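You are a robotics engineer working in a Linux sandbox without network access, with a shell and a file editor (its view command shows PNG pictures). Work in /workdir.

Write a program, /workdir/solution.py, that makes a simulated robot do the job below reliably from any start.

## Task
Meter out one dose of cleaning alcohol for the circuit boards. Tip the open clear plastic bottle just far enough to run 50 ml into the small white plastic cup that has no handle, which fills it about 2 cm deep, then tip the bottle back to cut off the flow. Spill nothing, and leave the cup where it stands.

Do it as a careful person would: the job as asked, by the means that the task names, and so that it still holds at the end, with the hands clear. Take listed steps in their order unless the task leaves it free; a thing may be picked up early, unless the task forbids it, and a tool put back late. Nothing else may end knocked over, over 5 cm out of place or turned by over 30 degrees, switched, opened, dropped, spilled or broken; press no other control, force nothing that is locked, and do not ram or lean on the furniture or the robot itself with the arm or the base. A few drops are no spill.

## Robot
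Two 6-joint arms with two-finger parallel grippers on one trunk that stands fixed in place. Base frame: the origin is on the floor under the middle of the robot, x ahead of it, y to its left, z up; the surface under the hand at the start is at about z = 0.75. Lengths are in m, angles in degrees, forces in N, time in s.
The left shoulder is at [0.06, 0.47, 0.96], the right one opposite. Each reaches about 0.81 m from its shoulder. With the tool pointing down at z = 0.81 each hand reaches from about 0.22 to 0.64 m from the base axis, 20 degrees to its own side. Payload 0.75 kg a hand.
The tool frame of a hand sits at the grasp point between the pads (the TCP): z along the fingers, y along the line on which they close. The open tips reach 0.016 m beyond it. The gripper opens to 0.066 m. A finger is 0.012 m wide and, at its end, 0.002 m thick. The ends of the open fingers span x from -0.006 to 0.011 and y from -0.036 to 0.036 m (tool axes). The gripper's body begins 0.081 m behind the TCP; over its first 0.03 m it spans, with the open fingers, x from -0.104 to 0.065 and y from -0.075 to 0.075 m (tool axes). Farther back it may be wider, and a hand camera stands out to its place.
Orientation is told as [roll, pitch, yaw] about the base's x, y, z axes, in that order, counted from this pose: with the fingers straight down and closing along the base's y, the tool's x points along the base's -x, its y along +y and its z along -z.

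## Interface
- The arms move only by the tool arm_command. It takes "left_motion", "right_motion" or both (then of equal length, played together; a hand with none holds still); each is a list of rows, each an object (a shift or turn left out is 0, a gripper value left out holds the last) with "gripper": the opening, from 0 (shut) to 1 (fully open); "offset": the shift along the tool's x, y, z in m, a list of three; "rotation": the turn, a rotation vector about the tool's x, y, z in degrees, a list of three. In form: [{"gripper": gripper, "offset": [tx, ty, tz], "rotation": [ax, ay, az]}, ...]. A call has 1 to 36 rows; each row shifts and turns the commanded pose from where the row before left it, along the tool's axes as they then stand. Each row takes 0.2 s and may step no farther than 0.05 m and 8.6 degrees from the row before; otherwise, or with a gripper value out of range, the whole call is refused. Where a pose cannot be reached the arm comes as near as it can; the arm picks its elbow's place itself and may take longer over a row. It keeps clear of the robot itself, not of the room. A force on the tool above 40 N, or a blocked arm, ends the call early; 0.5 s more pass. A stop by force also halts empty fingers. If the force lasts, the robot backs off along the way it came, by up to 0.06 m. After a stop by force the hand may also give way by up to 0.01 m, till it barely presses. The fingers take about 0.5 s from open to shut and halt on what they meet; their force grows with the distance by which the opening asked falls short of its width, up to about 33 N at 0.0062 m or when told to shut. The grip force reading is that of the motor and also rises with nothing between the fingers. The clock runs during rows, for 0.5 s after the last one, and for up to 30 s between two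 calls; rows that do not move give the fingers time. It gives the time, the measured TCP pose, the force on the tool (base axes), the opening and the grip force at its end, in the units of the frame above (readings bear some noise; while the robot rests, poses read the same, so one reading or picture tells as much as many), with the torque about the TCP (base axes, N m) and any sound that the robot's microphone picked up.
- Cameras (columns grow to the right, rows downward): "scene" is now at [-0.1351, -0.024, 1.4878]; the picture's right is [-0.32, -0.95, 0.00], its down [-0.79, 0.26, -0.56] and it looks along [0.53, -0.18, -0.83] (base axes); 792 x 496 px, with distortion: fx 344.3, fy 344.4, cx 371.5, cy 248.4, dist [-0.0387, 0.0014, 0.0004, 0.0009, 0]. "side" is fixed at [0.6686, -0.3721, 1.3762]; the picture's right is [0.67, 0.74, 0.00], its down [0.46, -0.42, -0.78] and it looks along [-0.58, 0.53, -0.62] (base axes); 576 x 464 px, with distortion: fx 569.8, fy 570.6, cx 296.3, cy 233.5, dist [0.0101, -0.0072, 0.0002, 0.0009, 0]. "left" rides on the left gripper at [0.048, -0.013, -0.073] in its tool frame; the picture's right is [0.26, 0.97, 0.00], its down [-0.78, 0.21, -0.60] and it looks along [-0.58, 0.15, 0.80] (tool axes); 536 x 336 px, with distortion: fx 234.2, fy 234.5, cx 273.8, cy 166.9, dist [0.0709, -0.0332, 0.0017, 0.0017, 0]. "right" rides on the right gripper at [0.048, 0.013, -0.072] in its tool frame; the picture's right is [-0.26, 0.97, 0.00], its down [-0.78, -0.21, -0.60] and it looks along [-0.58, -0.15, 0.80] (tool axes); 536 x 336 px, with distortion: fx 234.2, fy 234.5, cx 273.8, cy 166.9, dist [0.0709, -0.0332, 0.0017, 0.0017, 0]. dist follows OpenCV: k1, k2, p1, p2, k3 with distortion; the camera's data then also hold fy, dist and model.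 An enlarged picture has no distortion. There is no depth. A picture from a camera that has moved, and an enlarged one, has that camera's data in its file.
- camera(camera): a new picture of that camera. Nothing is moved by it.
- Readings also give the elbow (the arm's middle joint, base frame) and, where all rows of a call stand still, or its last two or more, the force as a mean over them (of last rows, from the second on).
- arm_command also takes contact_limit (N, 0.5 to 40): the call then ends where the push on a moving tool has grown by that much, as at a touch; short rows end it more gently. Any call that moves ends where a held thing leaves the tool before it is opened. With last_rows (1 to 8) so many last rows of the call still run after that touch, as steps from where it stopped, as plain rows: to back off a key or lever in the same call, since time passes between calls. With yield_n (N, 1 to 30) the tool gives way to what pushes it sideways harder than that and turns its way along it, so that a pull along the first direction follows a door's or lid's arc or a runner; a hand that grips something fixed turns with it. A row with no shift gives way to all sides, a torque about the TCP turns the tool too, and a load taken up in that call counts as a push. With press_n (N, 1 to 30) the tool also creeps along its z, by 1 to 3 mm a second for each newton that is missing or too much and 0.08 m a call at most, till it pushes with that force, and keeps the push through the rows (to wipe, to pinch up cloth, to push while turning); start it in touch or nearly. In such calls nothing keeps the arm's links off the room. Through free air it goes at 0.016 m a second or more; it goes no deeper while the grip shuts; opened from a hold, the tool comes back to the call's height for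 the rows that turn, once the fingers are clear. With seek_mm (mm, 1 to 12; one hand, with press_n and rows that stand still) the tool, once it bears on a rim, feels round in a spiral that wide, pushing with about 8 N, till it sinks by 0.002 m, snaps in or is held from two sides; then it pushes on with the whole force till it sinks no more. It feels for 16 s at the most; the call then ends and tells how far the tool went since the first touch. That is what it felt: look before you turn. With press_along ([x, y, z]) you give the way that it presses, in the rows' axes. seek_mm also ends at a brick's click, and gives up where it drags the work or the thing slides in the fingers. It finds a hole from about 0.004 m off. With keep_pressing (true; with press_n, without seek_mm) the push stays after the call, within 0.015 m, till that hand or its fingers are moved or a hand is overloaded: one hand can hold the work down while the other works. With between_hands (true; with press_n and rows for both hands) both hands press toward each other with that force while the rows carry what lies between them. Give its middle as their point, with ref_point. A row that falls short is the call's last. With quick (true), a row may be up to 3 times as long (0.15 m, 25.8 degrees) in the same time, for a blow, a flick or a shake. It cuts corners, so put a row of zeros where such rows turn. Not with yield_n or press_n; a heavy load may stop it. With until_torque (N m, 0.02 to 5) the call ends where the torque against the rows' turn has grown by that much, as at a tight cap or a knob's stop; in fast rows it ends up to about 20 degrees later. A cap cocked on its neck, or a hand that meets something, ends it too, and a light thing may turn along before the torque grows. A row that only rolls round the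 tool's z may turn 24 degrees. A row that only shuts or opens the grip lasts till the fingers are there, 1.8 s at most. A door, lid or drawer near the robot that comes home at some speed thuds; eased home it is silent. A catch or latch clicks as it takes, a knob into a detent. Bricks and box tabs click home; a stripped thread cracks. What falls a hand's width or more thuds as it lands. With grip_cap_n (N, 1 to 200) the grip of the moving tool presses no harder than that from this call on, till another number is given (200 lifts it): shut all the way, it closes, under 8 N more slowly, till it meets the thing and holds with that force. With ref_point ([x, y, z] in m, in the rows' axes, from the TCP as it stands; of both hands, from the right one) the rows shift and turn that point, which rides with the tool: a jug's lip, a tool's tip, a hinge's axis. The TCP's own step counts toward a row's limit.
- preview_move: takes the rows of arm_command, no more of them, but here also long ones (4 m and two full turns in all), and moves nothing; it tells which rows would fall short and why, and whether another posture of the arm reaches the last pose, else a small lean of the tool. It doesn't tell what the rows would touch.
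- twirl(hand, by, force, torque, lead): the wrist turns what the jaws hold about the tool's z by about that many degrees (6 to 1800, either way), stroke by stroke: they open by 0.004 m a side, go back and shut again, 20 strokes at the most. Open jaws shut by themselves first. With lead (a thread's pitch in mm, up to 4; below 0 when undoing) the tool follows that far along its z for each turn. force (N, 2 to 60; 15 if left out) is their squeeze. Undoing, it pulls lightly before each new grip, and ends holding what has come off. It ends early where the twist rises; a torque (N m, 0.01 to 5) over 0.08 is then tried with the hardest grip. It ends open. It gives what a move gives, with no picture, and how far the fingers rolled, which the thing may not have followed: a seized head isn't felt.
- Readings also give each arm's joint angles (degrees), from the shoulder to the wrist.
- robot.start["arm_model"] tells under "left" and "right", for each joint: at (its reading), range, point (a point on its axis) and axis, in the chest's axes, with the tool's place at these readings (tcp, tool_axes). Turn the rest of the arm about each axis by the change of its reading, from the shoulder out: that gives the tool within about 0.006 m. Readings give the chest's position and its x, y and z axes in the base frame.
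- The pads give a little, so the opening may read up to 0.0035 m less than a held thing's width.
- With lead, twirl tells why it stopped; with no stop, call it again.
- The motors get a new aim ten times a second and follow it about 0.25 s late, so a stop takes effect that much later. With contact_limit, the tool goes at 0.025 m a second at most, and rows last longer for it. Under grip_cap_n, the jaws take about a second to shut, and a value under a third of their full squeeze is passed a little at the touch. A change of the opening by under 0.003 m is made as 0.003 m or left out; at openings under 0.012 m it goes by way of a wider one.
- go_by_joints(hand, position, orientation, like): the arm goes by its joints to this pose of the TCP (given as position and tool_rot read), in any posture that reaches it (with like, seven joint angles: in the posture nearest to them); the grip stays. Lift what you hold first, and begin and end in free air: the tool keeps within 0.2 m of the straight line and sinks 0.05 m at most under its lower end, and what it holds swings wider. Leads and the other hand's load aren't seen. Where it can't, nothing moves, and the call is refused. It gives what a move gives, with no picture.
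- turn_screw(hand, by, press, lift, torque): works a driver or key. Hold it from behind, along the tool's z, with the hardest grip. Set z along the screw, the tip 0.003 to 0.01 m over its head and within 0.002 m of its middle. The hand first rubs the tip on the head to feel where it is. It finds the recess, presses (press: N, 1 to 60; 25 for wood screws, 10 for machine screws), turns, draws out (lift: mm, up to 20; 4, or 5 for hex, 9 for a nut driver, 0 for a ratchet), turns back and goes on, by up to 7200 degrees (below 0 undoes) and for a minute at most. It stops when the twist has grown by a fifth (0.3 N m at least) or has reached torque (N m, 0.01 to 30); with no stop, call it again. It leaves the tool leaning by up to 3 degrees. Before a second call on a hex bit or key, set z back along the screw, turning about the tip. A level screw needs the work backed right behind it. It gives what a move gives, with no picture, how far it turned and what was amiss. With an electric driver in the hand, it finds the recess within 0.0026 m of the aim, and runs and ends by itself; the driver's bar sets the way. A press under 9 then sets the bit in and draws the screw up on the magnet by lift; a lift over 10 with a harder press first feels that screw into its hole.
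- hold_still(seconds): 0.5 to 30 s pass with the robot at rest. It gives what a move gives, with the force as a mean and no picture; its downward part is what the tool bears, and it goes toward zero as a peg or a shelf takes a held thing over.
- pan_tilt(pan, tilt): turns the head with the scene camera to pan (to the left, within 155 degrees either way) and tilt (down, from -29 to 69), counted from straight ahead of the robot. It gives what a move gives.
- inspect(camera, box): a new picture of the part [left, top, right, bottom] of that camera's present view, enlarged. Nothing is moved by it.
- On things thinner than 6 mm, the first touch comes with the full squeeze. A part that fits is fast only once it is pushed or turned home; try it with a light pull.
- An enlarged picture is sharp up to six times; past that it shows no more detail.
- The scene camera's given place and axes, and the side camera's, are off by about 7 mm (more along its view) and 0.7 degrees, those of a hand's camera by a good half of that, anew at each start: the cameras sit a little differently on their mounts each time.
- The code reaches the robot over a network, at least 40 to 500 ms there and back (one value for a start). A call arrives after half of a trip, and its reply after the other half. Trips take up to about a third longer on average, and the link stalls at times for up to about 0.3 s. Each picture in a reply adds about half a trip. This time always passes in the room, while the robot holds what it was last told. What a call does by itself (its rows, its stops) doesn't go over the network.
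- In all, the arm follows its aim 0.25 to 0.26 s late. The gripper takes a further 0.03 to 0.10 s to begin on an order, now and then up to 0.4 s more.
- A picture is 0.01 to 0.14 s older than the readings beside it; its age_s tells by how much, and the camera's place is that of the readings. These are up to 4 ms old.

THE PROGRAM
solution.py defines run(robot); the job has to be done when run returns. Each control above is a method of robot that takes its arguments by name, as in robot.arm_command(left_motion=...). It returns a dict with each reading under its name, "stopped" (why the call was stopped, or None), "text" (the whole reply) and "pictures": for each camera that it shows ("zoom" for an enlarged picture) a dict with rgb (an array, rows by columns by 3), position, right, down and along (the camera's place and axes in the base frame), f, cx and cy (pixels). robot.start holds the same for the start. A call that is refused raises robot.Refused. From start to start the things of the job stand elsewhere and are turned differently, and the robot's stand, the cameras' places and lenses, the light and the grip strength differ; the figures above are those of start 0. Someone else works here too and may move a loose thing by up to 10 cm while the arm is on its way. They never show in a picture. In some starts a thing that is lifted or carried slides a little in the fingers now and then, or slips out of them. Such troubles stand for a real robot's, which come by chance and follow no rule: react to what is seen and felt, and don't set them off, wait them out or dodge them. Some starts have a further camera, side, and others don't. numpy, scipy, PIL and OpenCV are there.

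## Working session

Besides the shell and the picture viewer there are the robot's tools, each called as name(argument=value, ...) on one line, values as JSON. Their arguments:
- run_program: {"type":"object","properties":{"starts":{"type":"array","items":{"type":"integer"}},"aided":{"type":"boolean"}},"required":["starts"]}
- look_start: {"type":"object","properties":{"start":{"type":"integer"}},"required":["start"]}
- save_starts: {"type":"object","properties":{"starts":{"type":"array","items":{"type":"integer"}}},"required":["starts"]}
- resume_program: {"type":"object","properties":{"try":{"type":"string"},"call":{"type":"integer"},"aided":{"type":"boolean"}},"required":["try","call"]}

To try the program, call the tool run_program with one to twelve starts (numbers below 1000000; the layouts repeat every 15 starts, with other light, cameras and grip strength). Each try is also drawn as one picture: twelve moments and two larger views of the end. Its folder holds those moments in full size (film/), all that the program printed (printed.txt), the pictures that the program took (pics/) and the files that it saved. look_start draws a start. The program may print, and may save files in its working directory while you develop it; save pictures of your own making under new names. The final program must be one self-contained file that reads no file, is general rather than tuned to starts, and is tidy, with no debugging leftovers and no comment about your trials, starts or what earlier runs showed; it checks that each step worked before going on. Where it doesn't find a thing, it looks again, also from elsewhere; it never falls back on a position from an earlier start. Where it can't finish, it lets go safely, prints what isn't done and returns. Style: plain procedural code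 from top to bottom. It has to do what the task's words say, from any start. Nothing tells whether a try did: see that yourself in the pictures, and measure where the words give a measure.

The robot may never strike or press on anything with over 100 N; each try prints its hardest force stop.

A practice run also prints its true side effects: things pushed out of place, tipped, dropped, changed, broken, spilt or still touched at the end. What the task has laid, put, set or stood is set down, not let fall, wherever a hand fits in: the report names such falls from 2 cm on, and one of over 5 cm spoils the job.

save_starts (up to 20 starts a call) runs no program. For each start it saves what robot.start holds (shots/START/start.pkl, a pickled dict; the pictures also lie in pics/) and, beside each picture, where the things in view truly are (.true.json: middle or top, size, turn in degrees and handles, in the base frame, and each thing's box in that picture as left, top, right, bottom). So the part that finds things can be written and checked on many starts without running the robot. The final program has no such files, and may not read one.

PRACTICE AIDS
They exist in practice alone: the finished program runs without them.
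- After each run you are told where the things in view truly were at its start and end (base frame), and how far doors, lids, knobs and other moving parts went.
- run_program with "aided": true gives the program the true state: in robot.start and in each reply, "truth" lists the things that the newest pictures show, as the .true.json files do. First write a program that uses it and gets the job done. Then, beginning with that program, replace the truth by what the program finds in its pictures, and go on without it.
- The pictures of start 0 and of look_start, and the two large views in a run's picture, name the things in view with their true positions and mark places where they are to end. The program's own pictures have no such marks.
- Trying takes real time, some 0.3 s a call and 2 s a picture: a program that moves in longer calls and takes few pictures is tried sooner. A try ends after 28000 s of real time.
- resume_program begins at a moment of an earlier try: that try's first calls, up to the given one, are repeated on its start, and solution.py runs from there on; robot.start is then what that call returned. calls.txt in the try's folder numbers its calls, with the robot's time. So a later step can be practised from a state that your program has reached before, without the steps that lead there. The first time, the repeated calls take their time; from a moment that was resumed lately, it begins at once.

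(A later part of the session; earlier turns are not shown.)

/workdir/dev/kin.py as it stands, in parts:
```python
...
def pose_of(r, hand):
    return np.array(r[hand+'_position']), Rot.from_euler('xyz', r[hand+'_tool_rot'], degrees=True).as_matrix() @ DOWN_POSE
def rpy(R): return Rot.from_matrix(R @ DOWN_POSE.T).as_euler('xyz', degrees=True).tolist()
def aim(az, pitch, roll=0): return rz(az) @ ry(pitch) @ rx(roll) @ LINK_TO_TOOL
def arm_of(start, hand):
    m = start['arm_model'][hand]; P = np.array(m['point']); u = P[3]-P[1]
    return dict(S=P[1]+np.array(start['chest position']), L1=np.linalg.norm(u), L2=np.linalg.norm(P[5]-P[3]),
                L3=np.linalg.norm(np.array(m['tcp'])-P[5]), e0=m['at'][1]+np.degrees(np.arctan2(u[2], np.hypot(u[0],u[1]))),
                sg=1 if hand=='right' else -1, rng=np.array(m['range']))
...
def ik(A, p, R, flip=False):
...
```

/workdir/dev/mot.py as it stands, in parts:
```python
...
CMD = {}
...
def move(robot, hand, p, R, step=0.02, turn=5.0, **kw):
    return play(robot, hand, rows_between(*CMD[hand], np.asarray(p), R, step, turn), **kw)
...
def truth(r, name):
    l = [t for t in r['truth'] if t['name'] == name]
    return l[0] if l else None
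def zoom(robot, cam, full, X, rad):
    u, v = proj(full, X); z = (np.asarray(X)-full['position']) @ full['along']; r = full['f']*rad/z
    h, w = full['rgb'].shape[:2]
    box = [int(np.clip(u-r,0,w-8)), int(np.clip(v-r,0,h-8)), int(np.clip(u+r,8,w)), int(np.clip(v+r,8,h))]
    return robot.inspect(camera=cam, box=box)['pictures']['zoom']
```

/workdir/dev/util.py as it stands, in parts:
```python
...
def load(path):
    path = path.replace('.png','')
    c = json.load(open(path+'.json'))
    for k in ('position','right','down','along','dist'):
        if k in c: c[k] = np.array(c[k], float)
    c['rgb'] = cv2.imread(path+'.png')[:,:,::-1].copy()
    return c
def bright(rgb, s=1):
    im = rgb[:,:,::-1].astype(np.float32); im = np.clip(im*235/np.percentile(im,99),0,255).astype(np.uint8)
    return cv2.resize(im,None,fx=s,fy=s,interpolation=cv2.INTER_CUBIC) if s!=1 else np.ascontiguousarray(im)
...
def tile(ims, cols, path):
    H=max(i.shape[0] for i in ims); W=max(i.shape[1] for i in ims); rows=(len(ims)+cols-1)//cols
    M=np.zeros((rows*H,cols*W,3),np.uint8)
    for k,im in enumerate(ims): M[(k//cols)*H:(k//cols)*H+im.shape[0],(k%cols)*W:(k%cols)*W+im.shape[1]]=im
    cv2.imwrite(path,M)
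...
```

View /tmp/m.png

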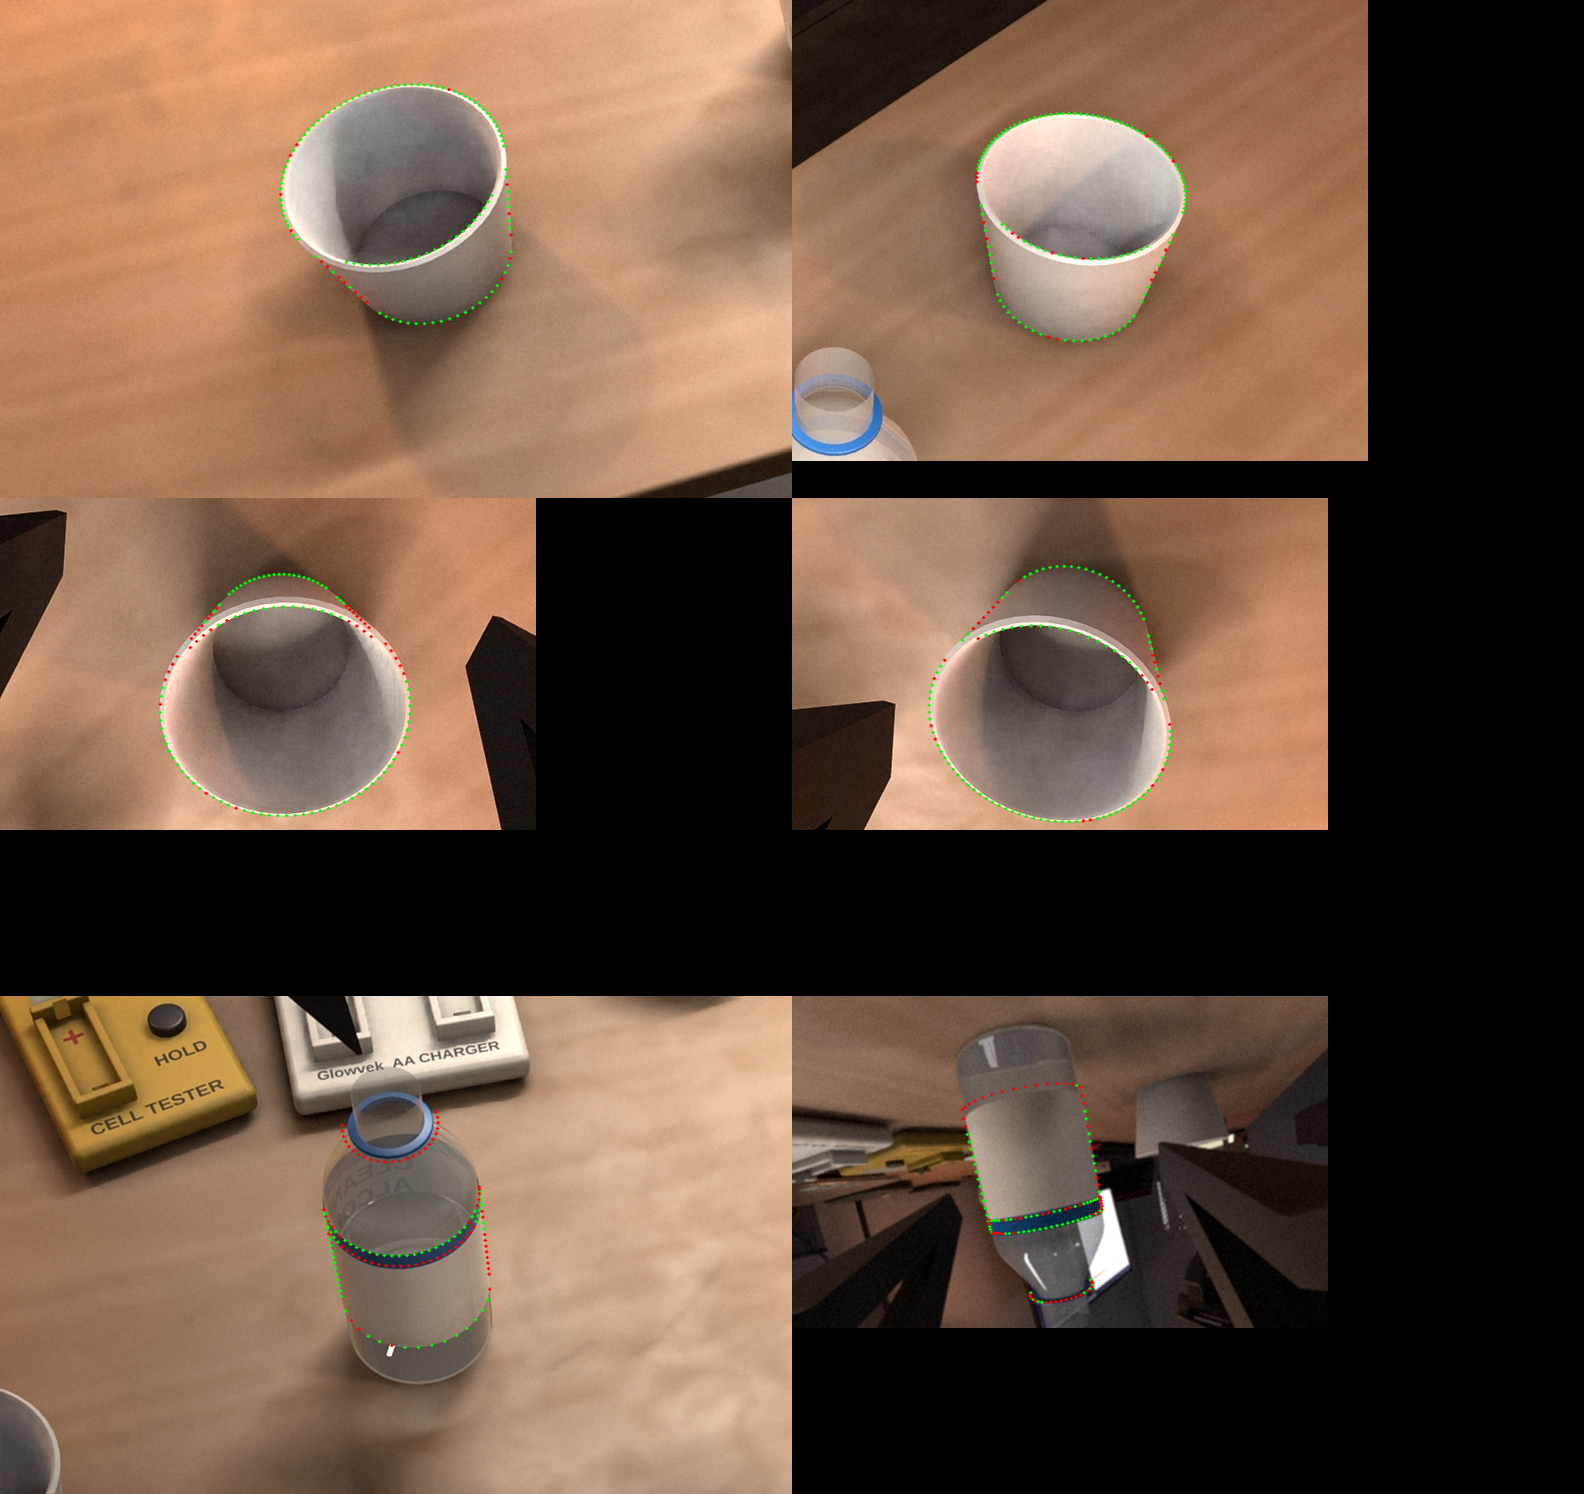

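```bash
cd /workdir/dev; cat > e3.py <<'EOF'
def run(robot):
    s = robot.start
    A = {h: arm_of(s,h) for h in ('left','right')}
    for h in A: CMD[h] = pose_of(s,h)
    for h,g in (('left',1),('right',-1)):
        move(robot,h,np.array([0.30,0.36*g,1.06]),aim(-25*g,90),step=0.03,turn=6)
    robot.pan_tilt(pan=0,tilt=56)
    r = robot.camera(camera='scene'); fs = r['pictures']['scene']
    B = np.array(truth(r,'alcohol bottle')['centre']); C = np.array(truth(r,'weighing cup')['centre'])
    pickle.dump(dict(B=B,C=C),open('truth.pkl','wb'))
    zoom(robot,'scene',fs,B,0.1); zoom(robot,'scene',fs,C,0.1)
    robot.camera(camera='left'); robot.camera(camera='right')
    az = np.degrees(np.arctan2(*(B-A['right']['S'])[1::-1]))+15
    Rg = aim(az, 25); pg = np.array([B[0],B[1],0.75+0.07])
    pre = pg - Rg[:,2]*0.09 + [0,0,0.06]
    q = ik(A['right'],pre,Rg)
    try:
        r = robot.go_by_joints(hand='right',position=pre.tolist(),orientation=rpy(Rg),like=q.tolist()); CMD['right']=(pre,Rg)
        r = move(robot,'right',pg-Rg[:,2]*0.08,Rg)
        f = robot.camera(camera='right')['pictures']['right']; zoom(robot,'right',f,B,0.09)
    except robot.Refused as e: print(e)
    az = np.degrees(np.arctan2(*(C-A['left']['S'])[1::-1]))
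    Rl = aim(az, 75); pl = C - aim(az,57)[:,2]*0.28 - Rl @ np.array([0.048,-0.013,-0.072])
    r = move(robot,'left',pl,Rl)
    fl = robot.camera(camera='left')['pictures']['left']; zoom(robot,'left',fl,C,0.07)
EOF
cat kin.py mot.py e3.py > ../solution.py
python3 - <<'EOF'
from util import *
def ray(c,u,v): d=c['along']+(u-c['cx'])/c['f']*c['right']+(v-c['cy'])/c['f']*c['down']; return c['position'],d/np.linalg.norm(d)
def tri(*rs):
    A=sum(np.eye(3)-np.outer(d,d) for p,d in rs); b=sum((np.eye(3)-np.outer(d,d))@p for p,d in rs); return np.linalg.solve(A,b)
s=load('../runs/003_start0/pics/021_scene'); r=load('../runs/003_start0/pics/015_right')
print('lamp',tri(ray(s,135,28),ray(r,292*536/700,(888-564)*536/700)))
d=load('../runs/003_start0/pics/020_side')
for uv,uv2 in (((97,282),(543,108)),):
    print('box',tri(ray(s,*uv),ray(d,*uv2)))
for uv in ((96,328),(97,282),(35,232),(0,358)):
    p,dd=ray(s,*uv); print(uv,[ (p+dd*(z-p[2])/dd[2]).round(3) for z in (0.75,0.85,0.9)])
p,dd=ray(d,514,212); print(p+dd*(0.75-p[2])/dd[2])
EOF
```

```text
lamp [0.78153591 0.18879863 1.15429241]
box [0.32406182 0.37535386 0.97465202]
(96, 328) [array([0.33 , 0.471, 0.75 ]), array([0.267, 0.404, 0.85 ]), array([0.235, 0.37 , 0.9  ])]
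(97, 282) [array([0.456, 0.481, 0.75 ]), array([0.376, 0.413, 0.85 ]), array([0.336, 0.379, 0.9  ])]
(35, 232) [array([0.674, 0.655, 0.75 ]), array([0.564, 0.563, 0.85 ]), array([0.509, 0.517, 0.9  ])]
(0, 358) [array([0.322, 0.658, 0.75 ]), array([0.26 , 0.565, 0.85 ]), array([0.229, 0.519, 0.9  ])]
[0.3041565  0.50298119 0.75      ]
```

run_program(starts=[21,22,23,24,25,26,27,28], aided=true)

```text
start 21: the program ran to its end; ended at 15 s after 15 calls; force stops 0; side effects: none; picture: runs/006_start21/film.png
truly, at the start (base frame, m): alcohol bottle middle [0.241, -0.202, 0.819], turned 147.0 degrees; weighing cup middle [0.283, 0.118, 0.778], turned -143.0 degrees; lid middle [0.35, -0.3, 0.758], turned -90.0 degrees; rechargeable cell middle [0.517, 0.073, 0.761], turned -106.0 degrees; rechargeable cell middle [0.524, 0.097, 0.761], turned -100.0 degrees; rechargeable cell middle [0.525, 0.127, 0.761], turned -104.0 degrees; cell tray middle [0.526, 0.112, 0.755], turned -101.0 degrees; steel dish middle [0.532, -0.27, 0.766], turned -90.0 degrees; rechargeable cell middle [0.537, 0.15, 0.761], turned -97.0 degrees; charger switch middle [0.56, -0.172, 0.774], turned to -0.0 degrees (shut 0.0, open 40.0); test button middle [0.527, -0.039, 0.769], slid to -0.0 (shut 0.0, open 0.003); cell tester middle [0.532, -0.018, 0.764], turned -81.0 degrees; cell charger middle [0.525, -0.135, 0.764], turned -95.0 degrees; circuit board middle [0.505, -0.395, 0.762], turned -86.0 degrees; pliers middle [0.5, 0.275, 0.758], turned -76.0 degrees; mug middle [0.61, 0.25, 0.797], turned -50.0 degrees
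truly, at the end (base frame, m): alcohol bottle middle [0.241, -0.202, 0.819], turned 147.0 degrees; weighing cup middle [0.283, 0.118, 0.778], turned -143.0 degrees; lid middle [0.35, -0.3, 0.758], turned -90.0 degrees; pliers middle [0.5, 0.275, 0.758], turned -76.0 degrees; steel dish middle [0.532, -0.27, 0.766], turned -90.0 degrees; circuit board middle [0.505, -0.395, 0.762], turned -86.0 degrees; rechargeable cell middle [0.525, 0.127, 0.761], turned -104.0 degrees; rechargeable cell middle [0.537, 0.15, 0.761], turned -97.0 degrees; rechargeable cell middle [0.524, 0.097, 0.761], turned -100.0 degrees; rechargeable cell middle [0.517, 0.073, 0.761], turned -106.0 degrees; cell tray middle [0.526, 0.112, 0.755], turned -101.0 degrees; cell charger middle [0.525, -0.135, 0.764], turned -95.0 degrees; charger switch middle [0.56, -0.172, 0.774], turned to -0.0 degrees (shut 0.0, open 40.0); mug middle [0.61, 0.25, 0.797], turned -50.0 degrees; keypad zero key middle [0.493, 0.45, 0.77], slid to -0.0 (shut 0.0, open 0.003); test button middle [0.527, -0.039, 0.769], slid to -0.0 (shut 0.0, open 0.003)
truly, parts that move: charger switch turns from 0 (shut) to 40 (open) degrees: -0 at the start, -0 to -0 on the way, -0 at the end; test button slides from 0 (shut) to 3 (open) mm: -0 at the start, -0 to -0 on the way, -0 at the end; keypad double zero key slides from 0 (shut) to 3 (open) mm: -0 at the start, -0 to -0 on the way, -0 at the end; keypad dot key slides from 0 (shut) to 3 (open) mm: -0 at the start, -0 to -0 on the way, -0 at the end; keypad zero key slides from 0 (shut) to 3 (open) mm: -0 at the start, -0 to -0 on the way, -0 at the end; keypad ok key slides from 0 (shut) to 3 (open) mm: -0 at the start, -0 to -0 on the way, -0 at the end; keypad three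 key slides from 0 (shut) to 3 (open) mm: -0 at the start, -0 to -0 on the way, -0 at the end; keypad two key slides from 0 (shut) to 3 (open) mm: -0 at the start, -0 to -0 on the way, -0 at the end

start 22: the program ran to its end; ended at 15 s after 15 calls; force stops 0; side effects: none; picture: runs/006_start22/film.png
truly, at the start (base frame, m): alcohol bottle middle [0.487, -0.14, 0.819], turned 160.0 degrees; weighing cup middle [0.46, 0.114, 0.778], turned 61.0 degrees; lid middle [0.45, -0.25, 0.758], turned -90.0 degrees; rechargeable cell middle [0.617, 0.123, 0.761], turned -106.0 degrees; rechargeable cell middle [0.624, 0.147, 0.761], turned -100.0 degrees; rechargeable cell middle [0.625, 0.177, 0.761], turned -104.0 degrees; cell charger middle [0.625, -0.085, 0.764], turned -95.0 degrees; cell tray middle [0.626, 0.162, 0.755], turned -101.0 degrees; test button middle [0.627, 0.011, 0.769], slid to -0.0 (shut 0.0, open 0.003); cell tester middle [0.632, 0.032, 0.764], turned -81.0 degrees; rechargeable cell middle [0.637, 0.2, 0.761], turned -97.0 degrees; steel dish middle [0.632, -0.22, 0.766], turned -90.0 degrees; charger switch middle [0.66, -0.122, 0.774], turned to -0.0 degrees (shut 0.0, open 40.0); pliers middle [0.6, 0.325, 0.758], turned -76.0 degrees; circuit board middle [0.605, -0.345, 0.762], turned -86.0 degrees
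truly, at the end (base frame, m): alcohol bottle middle [0.487, -0.14, 0.819], turned 160.0 degrees; weighing cup middle [0.46, 0.114, 0.778], turned 61.0 degrees; lid middle [0.45, -0.25, 0.758], turned -90.0 degrees; steel dish middle [0.632, -0.22, 0.766], turned -90.0 degrees; circuit board middle [0.605, -0.345, 0.762], turned -86.0 degrees; cell charger middle [0.625, -0.085, 0.764], turned -95.0 degrees; charger switch middle [0.66, -0.122, 0.774], turned to -0.0 degrees (shut 0.0, open 40.0); test button middle [0.627, 0.011, 0.769], slid to -0.0 (shut 0.0, open 0.003); rechargeable cell middle [0.625, 0.177, 0.761], turned -104.0 degrees; rechargeable cell middle [0.617, 0.123, 0.761], turned -106.0 degrees; rechargeable cell middle [0.624, 0.147, 0.761], turned -100.0 degrees; cell tray middle [0.626, 0.162, 0.755], turned -101.0 degrees; circuit board middle [0.715, -0.325, 0.762], turned -103.0 degrees; rechargeable cell middle [0.637, 0.2, 0.761], turned -97.0 degrees; pliers middle [0.6, 0.325, 0.758], turned -76.0 degrees; cell tester middle [0.632, 0.032, 0.764], turned -81.0 degrees
truly, parts that move: test button slides from 0 (shut) to 3 (open) mm: -0 at the start, -0 to -0 on the way, -0 at the end; charger switch turns from 0 (shut) to 40 (open) degrees: -0 at the start, -0 to -0 on the way, -0 at the end; keypad double zero key slides from 0 (shut) to 3 (open) mm: -0 at the start, -0 to -0 on the way, -0 at the end; keypad dot key slides from 0 (shut) to 3 (open) mm: -0 at the start, -0 to -0 on the way, -0 at the end; keypad zero key slides from 0 (shut) to 3 (open) mm: -0 at the start, -0 to -0 on the way, -0 at the end; keypad ok key slides from 0 (shut) to 3 (open) mm: -0 at the start, -0 to -0 on the way, -0 at the end; keypad three key slides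 from 0 (shut) to 3 (open) mm: -0 at the start, -0 to -0 on the way, -0 at the end; keypad two key slides from 0 (shut) to 3 (open) mm: -0 at the start, -0 to -0 on the way, -0 at the end

start 23: the program ran to its end; ended at 16 s after 15 calls; force stops 0; side effects: none; picture: runs/006_start23/film.png
truly, at the start (base frame, m): alcohol bottle middle [0.312, -0.113, 0.819], turned 94.0 degrees; weighing cup middle [0.299, 0.157, 0.778], turned -153.0 degrees; lid middle [0.35, -0.25, 0.758], turned -90.0 degrees; cell charger middle [0.525, -0.085, 0.764], turned -95.0 degrees; test button middle [0.527, 0.011, 0.769], slid to -0.0 (shut 0.0, open 0.003); charger switch middle [0.56, -0.122, 0.774], turned to -0.0 degrees (shut 0.0, open 40.0); cell tester middle [0.532, 0.032, 0.764], turned -81.0 degrees; steel dish middle [0.532, -0.22, 0.766], turned -90.0 degrees; rechargeable cell middle [0.517, 0.123, 0.761], turned -106.0 degrees; rechargeable cell middle [0.524, 0.147, 0.761], turned -100.0 degrees; kitchen scale tare button middle [0.65, -0.029, 0.769], slid to -0.0 (shut 0.0, open 0.002); circuit board middle [0.505, -0.345, 0.762], turned -86.0 degrees; rechargeable cell middle [0.525, 0.177, 0.761], turned -104.0 degrees; cell tray middle [0.526, 0.162, 0.755], turned -101.0 degrees; rechargeable cell middle [0.537, 0.2, 0.761], turned -97.0 degrees; flux brush middle [0.655, -0.248, 0.756], turned -162.0 degrees
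truly, at the end (base frame, m): alcohol bottle middle [0.312, -0.113, 0.819], turned 94.0 degrees; weighing cup middle [0.299, 0.157, 0.778], turned -153.0 degrees; lid middle [0.35, -0.25, 0.758], turned -90.0 degrees; steel dish middle [0.532, -0.22, 0.766], turned -90.0 degrees; cell charger middle [0.525, -0.085, 0.764], turned -95.0 degrees; circuit board middle [0.505, -0.345, 0.762], turned -86.0 degrees; charger switch middle [0.56, -0.122, 0.774], turned to -0.0 degrees (shut 0.0, open 40.0); pliers middle [0.5, 0.325, 0.758], turned -76.0 degrees; test button middle [0.527, 0.011, 0.769], slid to -0.0 (shut 0.0, open 0.003); rechargeable cell middle [0.525, 0.177, 0.761], turned -104.0 degrees; cell tester middle [0.532, 0.032, 0.764], turned -81.0 degrees; rechargeable cell middle [0.537, 0.2, 0.761], turned -97.0 degrees; rechargeable cell middle [0.524, 0.147, 0.761], turned -100.0 degrees; rechargeable cell middle [0.517, 0.123, 0.761], turned -106.0 degrees; cell tray middle [0.526, 0.162, 0.755], turned -101.0 degrees; circuit board middle [0.615, -0.325, 0.762], turned -103.0 degrees
truly, parts that move: test button slides from 0 (shut) to 3 (open) mm: -0 at the start, -0 to -0 on the way, -0 at the end; charger switch turns from 0 (shut) to 40 (open) degrees: -0 at the start, -0 to -0 on the way, -0 at the end; kitchen scale tare button slides from 0 (shut) to 2 (open) mm: -0 at the start, -0 to -0 on the way, -0 at the end; keypad double zero key slides from 0 (shut) to 3 (open) mm: -0 at the start, -0 to -0 on the way, -0 at the end; keypad dot key slides from 0 (shut) to 3 (open) mm: -0 at the start, -0 to -0 on the way, -0 at the end; keypad ok key slides from 0 (shut) to 3 (open) mm: -0 at the start, -0 to -0 on the way, -0 at the end; keypad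 zero key slides from 0 (shut) to 3 (open) mm: -0 at the start, -0 to -0 on the way, -0 at the end; keypad three key slides from 0 (shut) to 3 (open) mm: -0 at the start, -0 to -0 on the way, -0 at the end

start 24: the program ran to its end; ended at 17 s after 15 calls; force stops 0; side effects: none; picture: runs/006_start24/film.png
truly, at the start (base frame, m): alcohol bottle middle [0.391, -0.042, 0.819], turned 171.0 degrees; weighing cup middle [0.278, 0.11, 0.778], turned -57.0 degrees; lid middle [0.4, -0.2, 0.758], turned -90.0 degrees; steel dish middle [0.582, -0.17, 0.766], turned -90.0 degrees; cell charger middle [0.575, -0.035, 0.764], turned -95.0 degrees; rechargeable cell middle [0.567, 0.173, 0.761], turned -106.0 degrees; rechargeable cell middle [0.575, 0.226, 0.761], turned -104.0 degrees; rechargeable cell middle [0.574, 0.197, 0.761], turned -100.0 degrees; circuit board middle [0.555, -0.295, 0.762], turned -86.0 degrees; charger switch middle [0.61, -0.072, 0.774], turned to -0.0 degrees (shut 0.0, open 40.0); cell tray middle [0.576, 0.211, 0.755], turned -101.0 degrees; rechargeable cell middle [0.587, 0.249, 0.761], turned -97.0 degrees; pliers middle [0.55, 0.375, 0.758], turned -76.0 degrees; cell tester middle [0.582, 0.082, 0.764], turned -81.0 degrees; mug middle [0.66, 0.35, 0.797], turned -50.0 degrees; circuit board middle [0.665, -0.275, 0.762], turned -103.0 degrees
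truly, at the end (base frame, m): alcohol bottle middle [0.391, -0.042, 0.819], turned 171.0 degrees; weighing cup middle [0.278, 0.11, 0.778], turned -57.0 degrees; lid middle [0.4, -0.2, 0.758], turned -90.0 degrees; steel dish middle [0.582, -0.17, 0.766], turned -90.0 degrees; cell charger middle [0.575, -0.035, 0.764], turned -95.0 degrees; charger switch middle [0.61, -0.072, 0.774], turned to -0.0 degrees (shut 0.0, open 40.0); circuit board middle [0.555, -0.295, 0.762], turned -86.0 degrees; test button middle [0.577, 0.061, 0.769], slid to -0.0 (shut 0.0, open 0.003); cell tester middle [0.582, 0.082, 0.764], turned -81.0 degrees; circuit board middle [0.665, -0.275, 0.762], turned -103.0 degrees; flux brush middle [0.705, -0.198, 0.756], turned -162.0 degrees; rechargeable cell middle [0.567, 0.173, 0.761], turned -106.0 degrees; kitchen scale tare button middle [0.7, 0.021, 0.769], slid to -0.0 (shut 0.0, open 0.002); rechargeable cell middle [0.574, 0.197, 0.761], turned -100.0 degrees; rechargeable cell middle [0.575, 0.226, 0.761], turned -104.0 degrees; solder reel middle [0.635, -0.375, 0.773], turned -90.0 degrees
truly, parts that move: charger switch turns from 0 (shut) to 40 (open) degrees: -0 at the start, -0 to -0 on the way, -0 at the end; keypad double zero key slides from 0 (shut) to 3 (open) mm: -0 at the start, -0 to -0 on the way, -0 at the end; keypad dot key slides from 0 (shut) to 3 (open) mm: -0 at the start, -0 to -0 on the way, -0 at the end; keypad ok key slides from 0 (shut) to 3 (open) mm: -0 at the start, -0 to -0 on the way, -0 at the end; keypad three key slides from 0 (shut) to 3 (open) mm: -0 at the start, -0 to -0 on the way, -0 at the end; keypad zero key slides from 0 (shut) to 3 (open) mm: -0 at the start, -0 to -0 on the way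, -0 at the end; keypad equals key slides from 0 (shut) to 3 (open) mm: -0 at the start, -0 to -0 on the way, -0 at the end; keypad two key slides from 0 (shut) to 3 (open) mm: -0 at the start, -0 to -0 on the way, -0 at the end

start 25: the program ran to its end; ended at 15 s after 15 calls; force stops 0; side effects: none; picture: runs/006_start25/film.png
truly, at the start (base frame, m): alcohol bottle middle [0.47, -0.149, 0.819], turned -143.0 degrees; weighing cup middle [0.487, 0.184, 0.778], turned -46.0 degrees; lid middle [0.45, -0.25, 0.758], turned -90.0 degrees; tester bay spring contact middle [0.592, 0.044, 0.772], slid to -0.0 (shut 0.0, open 0.002); cell charger middle [0.625, -0.085, 0.764], turned -95.0 degrees; rechargeable cell middle [0.617, 0.123, 0.761], turned -106.0 degrees; rechargeable cell middle [0.624, 0.147, 0.761], turned -100.0 degrees; rechargeable cell middle [0.625, 0.177, 0.761], turned -104.0 degrees; steel dish middle [0.632, -0.22, 0.766], turned -90.0 degrees; charger switch middle [0.66, -0.122, 0.774], turned to -0.0 degrees (shut 0.0, open 40.0); test button middle [0.627, 0.011, 0.769], slid to -0.0 (shut 0.0, open 0.003); cell tray middle [0.626, 0.162, 0.755], turned -101.0 degrees; rechargeable cell middle [0.637, 0.2, 0.761], turned -97.0 degrees; cell tester middle [0.632, 0.032, 0.764], turned -81.0 degrees; pliers middle [0.6, 0.325, 0.758], turned -76.0 degrees
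truly, at the end (base frame, m): alcohol bottle middle [0.47, -0.149, 0.819], turned -143.0 degrees; weighing cup middle [0.487, 0.184, 0.778], turned -46.0 degrees; lid middle [0.45, -0.25, 0.758], turned -90.0 degrees; steel dish middle [0.632, -0.22, 0.766], turned -90.0 degrees; cell charger middle [0.625, -0.085, 0.764], turned -95.0 degrees; circuit board middle [0.605, -0.345, 0.762], turned -86.0 degrees; charger switch middle [0.66, -0.122, 0.774], turned to -0.0 degrees (shut 0.0, open 40.0); pliers middle [0.6, 0.325, 0.758], turned -76.0 degrees; rechargeable cell middle [0.625, 0.177, 0.761], turned -104.0 degrees; rechargeable cell middle [0.637, 0.2, 0.761], turned -97.0 degrees; rechargeable cell middle [0.624, 0.147, 0.761], turned -100.0 degrees; test button middle [0.627, 0.011, 0.769], slid to -0.0 (shut 0.0, open 0.003); cell tray middle [0.626, 0.162, 0.755], turned -101.0 degrees; rechargeable cell middle [0.617, 0.123, 0.761], turned -106.0 degrees; tester bay spring contact middle [0.592, 0.044, 0.772], slid to -0.0 (shut 0.0, open 0.002); cell tester middle [0.632, 0.032, 0.764], turned -81.0 degrees
truly, parts that move: tester bay spring contact slides from 0 (shut) to 2 (open) mm: -0 at the start, -0 to -0 on the way, -0 at the end; charger switch turns from 0 (shut) to 40 (open) degrees: -0 at the start, -0 to -0 on the way, -0 at the end; test button slides from 0 (shut) to 3 (open) mm: -0 at the start, -0 to -0 on the way, -0 at the end; keypad double zero key slides from 0 (shut) to 3 (open) mm: -0 at the start, -0 to -0 on the way, -0 at the end; keypad dot key slides from 0 (shut) to 3 (open) mm: -0 at the start, -0 to -0 on the way, -0 at the end; keypad zero key slides from 0 (shut) to 3 (open) mm: -0 at the start, -0 to -0 on the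 way, -0 at the end; keypad ok key slides from 0 (shut) to 3 (open) mm: -0 at the start, -0 to -0 on the way, -0 at the end; keypad three key slides from 0 (shut) to 3 (open) mm: -0 at the start, -0 to -0 on the way, -0 at the end

start 26: the program ran to its end; ended at 16 s after 15 calls; force stops 0; side effects: none; picture: runs/006_start26/film.png
truly, at the start (base frame, m): alcohol bottle middle [0.451, -0.111, 0.819], turned -171.0 degrees; weighing cup middle [0.408, 0.027, 0.778], turned 112.0 degrees; lid middle [0.4, -0.25, 0.758], turned -90.0 degrees; rechargeable cell middle [0.567, 0.123, 0.761], turned -106.0 degrees; rechargeable cell middle [0.574, 0.147, 0.761], turned -100.0 degrees; rechargeable cell middle [0.575, 0.176, 0.761], turned -104.0 degrees; cell tray middle [0.576, 0.161, 0.755], turned -101.0 degrees; rechargeable cell middle [0.587, 0.199, 0.761], turned -97.0 degrees; test button middle [0.577, 0.011, 0.769], slid to -0.0 (shut 0.0, open 0.003); second charger bay spring contact middle [0.535, -0.108, 0.772], slid to -0.0 (shut 0.0, open 0.002); cell tester middle [0.582, 0.032, 0.764], turned -81.0 degrees; first charger bay spring contact middle [0.54, -0.056, 0.772], slid to -0.0 (shut 0.0, open 0.002); pliers middle [0.55, 0.325, 0.758], turned -76.0 degrees; steel dish middle [0.582, -0.22, 0.766], turned -90.0 degrees; cell charger middle [0.575, -0.085, 0.764], turned -95.0 degrees; charger switch middle [0.61, -0.122, 0.774], turned to -0.0 degrees (shut 0.0, open 40.0)
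truly, at the end (base frame, m): alcohol bottle middle [0.451, -0.111, 0.819], turned -171.0 degrees; weighing cup middle [0.408, 0.027, 0.778], turned 112.0 degrees; lid middle [0.4, -0.25, 0.758], turned -90.0 degrees; second charger bay spring contact middle [0.535, -0.108, 0.772], slid to -0.0 (shut 0.0, open 0.002); first charger bay spring contact middle [0.54, -0.056, 0.772], slid to -0.0 (shut 0.0, open 0.002); cell charger middle [0.575, -0.085, 0.764], turned -95.0 degrees; steel dish middle [0.582, -0.22, 0.766], turned -90.0 degrees; charger switch middle [0.61, -0.122, 0.774], turned to -0.0 degrees (shut 0.0, open 40.0); circuit board middle [0.555, -0.345, 0.762], turned -86.0 degrees; test button middle [0.577, 0.011, 0.769], slid to -0.0 (shut 0.0, open 0.003); cell tester middle [0.582, 0.032, 0.764], turned -81.0 degrees; rechargeable cell middle [0.567, 0.123, 0.761], turned -106.0 degrees; rechargeable cell middle [0.574, 0.147, 0.761], turned -100.0 degrees; rechargeable cell middle [0.575, 0.176, 0.761], turned -104.0 degrees; cell tray middle [0.576, 0.161, 0.755], turned -101.0 degrees; rechargeable cell middle [0.587, 0.199, 0.761], turned -97.0 degrees
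truly, parts that move: test button slides from 0 (shut) to 3 (open) mm: -0 at the start, -0 to -0 on the way, -0 at the end; second charger bay spring contact slides from 0 (shut) to 2 (open) mm: -0 at the start, -0 to -0 on the way, -0 at the end; first charger bay spring contact slides from 0 (shut) to 2 (open) mm: -0 at the start, -0 to -0 on the way, -0 at the end; charger switch turns from 0 (shut) to 40 (open) degrees: -0 at the start, -0 to -0 on the way, -0 at the end; keypad double zero key slides from 0 (shut) to 3 (open) mm: -0 at the start, -0 to -0 on the way, -0 at the end; keypad dot key slides from 0 (shut) to 3 (open) mm: -0 at the start, -0 to -0 on the way, -0 at the end; keypad ok key slides from 0 (shut) to 3 (open) mm: -0 at the start, -0 to -0 on the way, -0 at the end; keypad zero key slides from 0 (shut) to 3 (open) mm: -0 at the start, -0 to -0 on the way, -0 at the end

start 27: the program ran to its end; ended at 14 s after 15 calls; force stops 0; side effects: none; picture: runs/006_start27/film.png
truly, at the start (base frame, m): alcohol bottle middle [0.438, -0.015, 0.819], turned 4.0 degrees; weighing cup middle [0.446, 0.172, 0.778], turned -93.0 degrees; lid middle [0.4, -0.2, 0.758], turned -90.0 degrees; tester bay spring contact middle [0.542, 0.094, 0.772], slid to -0.0 (shut 0.0, open 0.002); rechargeable cell middle [0.567, 0.173, 0.761], turned -106.0 degrees; rechargeable cell middle [0.575, 0.227, 0.761], turned -104.0 degrees; rechargeable cell middle [0.574, 0.197, 0.761], turned -100.0 degrees; cell tray middle [0.576, 0.212, 0.755], turned -101.0 degrees; rechargeable cell middle [0.587, 0.25, 0.761], turned -97.0 degrees; pliers middle [0.55, 0.375, 0.758], turned -76.0 degrees; test button middle [0.577, 0.061, 0.769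], slid to -0.0 (shut 0.0, open 0.003); cell tester middle [0.582, 0.082, 0.764], turned -81.0 degrees; cell charger middle [0.575, -0.035, 0.764], turned -95.0 degrees; mug middle [0.66, 0.35, 0.797], turned -50.0 degrees; charger switch middle [0.61, -0.072, 0.774], turned to -0.0 degrees (shut 0.0, open 40.0); steel dish middle [0.582, -0.17, 0.766], turned -90.0 degrees
truly, at the end (base frame, m): alcohol bottle middle [0.438, -0.015, 0.819], turned 4.0 degrees; weighing cup middle [0.446, 0.172, 0.778], turned -93.0 degrees; lid middle [0.4, -0.2, 0.758], turned -90.0 degrees; cell charger middle [0.575, -0.035, 0.764], turned -95.0 degrees; steel dish middle [0.582, -0.17, 0.766], turned -90.0 degrees; charger switch middle [0.61, -0.072, 0.774], turned to -0.0 degrees (shut 0.0, open 40.0); tester bay spring contact middle [0.542, 0.094, 0.772], slid to -0.0 (shut 0.0, open 0.002); test button middle [0.577, 0.061, 0.769], slid to -0.0 (shut 0.0, open 0.003); cell tester middle [0.582, 0.082, 0.764], turned -81.0 degrees; rechargeable cell middle [0.575, 0.227, 0.761], turned -104.0 degrees; rechargeable cell middle [0.567, 0.173, 0.761], turned -106.0 degrees; rechargeable cell middle [0.574, 0.197, 0.761], turned -100.0 degrees; cell tray middle [0.576, 0.212, 0.755], turned -101.0 degrees; rechargeable cell middle [0.587, 0.25, 0.761], turned -97.0 degrees; circuit board middle [0.555, -0.295, 0.762], turned -86.0 degrees; pliers middle [0.55, 0.375, 0.758], turned -76.0 degrees
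truly, parts that move: tester bay spring contact slides from 0 (shut) to 2 (open) mm: -0 at the start, -0 to -0 on the way, -0 at the end; test button slides from 0 (shut) to 3 (open) mm: -0 at the start, -0 to -0 on the way, -0 at the end; charger switch turns from 0 (shut) to 40 (open) degrees: -0 at the start, -0 to -0 on the way, -0 at the end; keypad double zero key slides from 0 (shut) to 3 (open) mm: -0 at the start, -0 to -0 on the way, -0 at the end; keypad dot key slides from 0 (shut) to 3 (open) mm: -0 at the start, -0 to -0 on the way, -0 at the end; keypad ok key slides from 0 (shut) to 3 (open) mm: -0 at the start, -0 to -0 on the way, -0 at the end; keypad three key slides from 0 (shut) to 3 (open) mm: -0 at the start, -0 to -0 on the way, -0 at the end; keypad zero key slides from 0 (shut) to 3 (open) mm: -0 at the start, -0 to -0 on the way, -0 at the end

start 28: the program ran to its end; ended at 17 s after 15 calls; force stops 0; side effects: none; picture: runs/006_start28/film.png
truly, at the start (base frame, m): alcohol bottle middle [0.477, -0.215, 0.819], turned 157.0 degrees; weighing cup middle [0.307, 0.006, 0.778], turned 90.0 degrees; circuit board middle [0.555, -0.345, 0.762], turned -86.0 degrees; lid middle [0.4, -0.25, 0.758], turned -90.0 degrees; test button middle [0.577, 0.011, 0.769], slid to -0.0 (shut 0.0, open 0.003); cell tester middle [0.582, 0.032, 0.764], turned -81.0 degrees; rechargeable cell middle [0.567, 0.123, 0.761], turned -106.0 degrees; solder reel middle [0.635, -0.425, 0.773], turned -90.0 degrees; iron rest middle [0.609, -0.52, 0.778], turned -90.0 degrees; soldering iron middle [0.627, -0.521, 0.79], turned 179.0 degrees; rechargeable cell middle [0.574, 0.147, 0.761], turned -100.0 degrees; cell charger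 middle [0.575, -0.085, 0.764], turned -95.0 degrees; steel dish middle [0.582, -0.22, 0.766], turned -90.0 degrees; brass wool pot middle [0.545, -0.61, 0.768], turned -90.0 degrees; solder reel stand middle [0.66, -0.425, 0.775], turned -83.0 degrees; circuit board middle [0.665, -0.325, 0.762], turned -103.0 degrees
truly, at the end (base frame, m): alcohol bottle middle [0.477, -0.215, 0.819], turned 157.0 degrees; weighing cup middle [0.307, 0.006, 0.778], turned 90.0 degrees; lid middle [0.4, -0.25, 0.758], turned -90.0 degrees; circuit board middle [0.555, -0.345, 0.762], turned -86.0 degrees; steel dish middle [0.582, -0.22, 0.766], turned -90.0 degrees; charger switch middle [0.61, -0.122, 0.774], turned to -0.0 degrees (shut 0.0, open 40.0); cell charger middle [0.575, -0.085, 0.764], turned -95.0 degrees; circuit board middle [0.665, -0.325, 0.762], turned -103.0 degrees; solder reel middle [0.635, -0.425, 0.773], turned -90.0 degrees; flux brush middle [0.705, -0.248, 0.756], turned -162.0 degrees; solder reel stand middle [0.66, -0.425, 0.775], turned -83.0 degrees; test button middle [0.577, 0.011, 0.769], slid to -0.0 (shut 0.0, open 0.003); iron rest middle [0.609, -0.52, 0.778], turned -90.0 degrees; cell tester middle [0.582, 0.032, 0.764], turned -81.0 degrees; rechargeable cell middle [0.567, 0.123, 0.761], turned -106.0 degrees; rechargeable cell middle [0.574, 0.147, 0.761], turned -100.0 degrees
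truly, parts that move: test button slides from 0 (shut) to 3 (open) mm: -0 at the start, -0 to -0 on the way, -0 at the end; keypad double zero key slides from 0 (shut) to 3 (open) mm: -0 at the start, -0 to -0 on the way, -0 at the end; heat knob turns from 0 (shut) to 270 (open) degrees: 0 at the start, 0 to 0 on the way, 0 at the end; keypad dot key slides from 0 (shut) to 3 (open) mm: -0 at the start, -0 to -0 on the way, -0 at the end; keypad ok key slides from 0 (shut) to 3 (open) mm: -0 at the start, -0 to -0 on the way, -0 at the end; keypad zero key slides from 0 (shut) to 3 (open) mm: -0 at the start, -0 to -0 on the way, -0 at the end; keypad three key slides from 0 (shut) to 3 (open) mm: -0 at the start, -0 to -0 on the way, -0 at the end; keypad two key slides from 0 (shut) to 3 (open) mm: -0 at the start, -0 to -0 on the way, -0 at the end
```

```bash
cd /workdir/dev; ls ../runs/006_start21/pics | grep png | tr '\n' ' '; python3 - <<'EOF'
from util import *
import glob
ims=[]
for d in sorted(glob.glob('../runs/006_*')):
    z=sorted(glob.glob(d+'/pics/*zoom.png'))
    c=load(z[0]); ims.append(bright(c['rgb'][70:430,296:496]))
tile(ims,8,'/tmp/a.png')
ims=[]
for d in sorted(glob.glob('../runs/006_*')):
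    z=sorted(glob.glob(d+'/pics/*zoom.png'))
    c=load(z[2]); ims.append(cv2.resize(bright(c['rgb']),(400,250),interpolation=cv2.INTER_AREA))
tile(ims,4,'/tmp/b.png')
cv2.imwrite('/tmp/m.png',np.vstack([cv2.imread('/tmp/a.png'),cv2.imread('/tmp/b.png')]))
EOF
```

```text
000_left.png 000_right.png 000_scene.png 000_side.png 005_scene.png 006_zoom.png 007_zoom.png 008_left.png 009_right.png 013_right.png 014_zoom.png 016_left.png 017_zoom.png 
```

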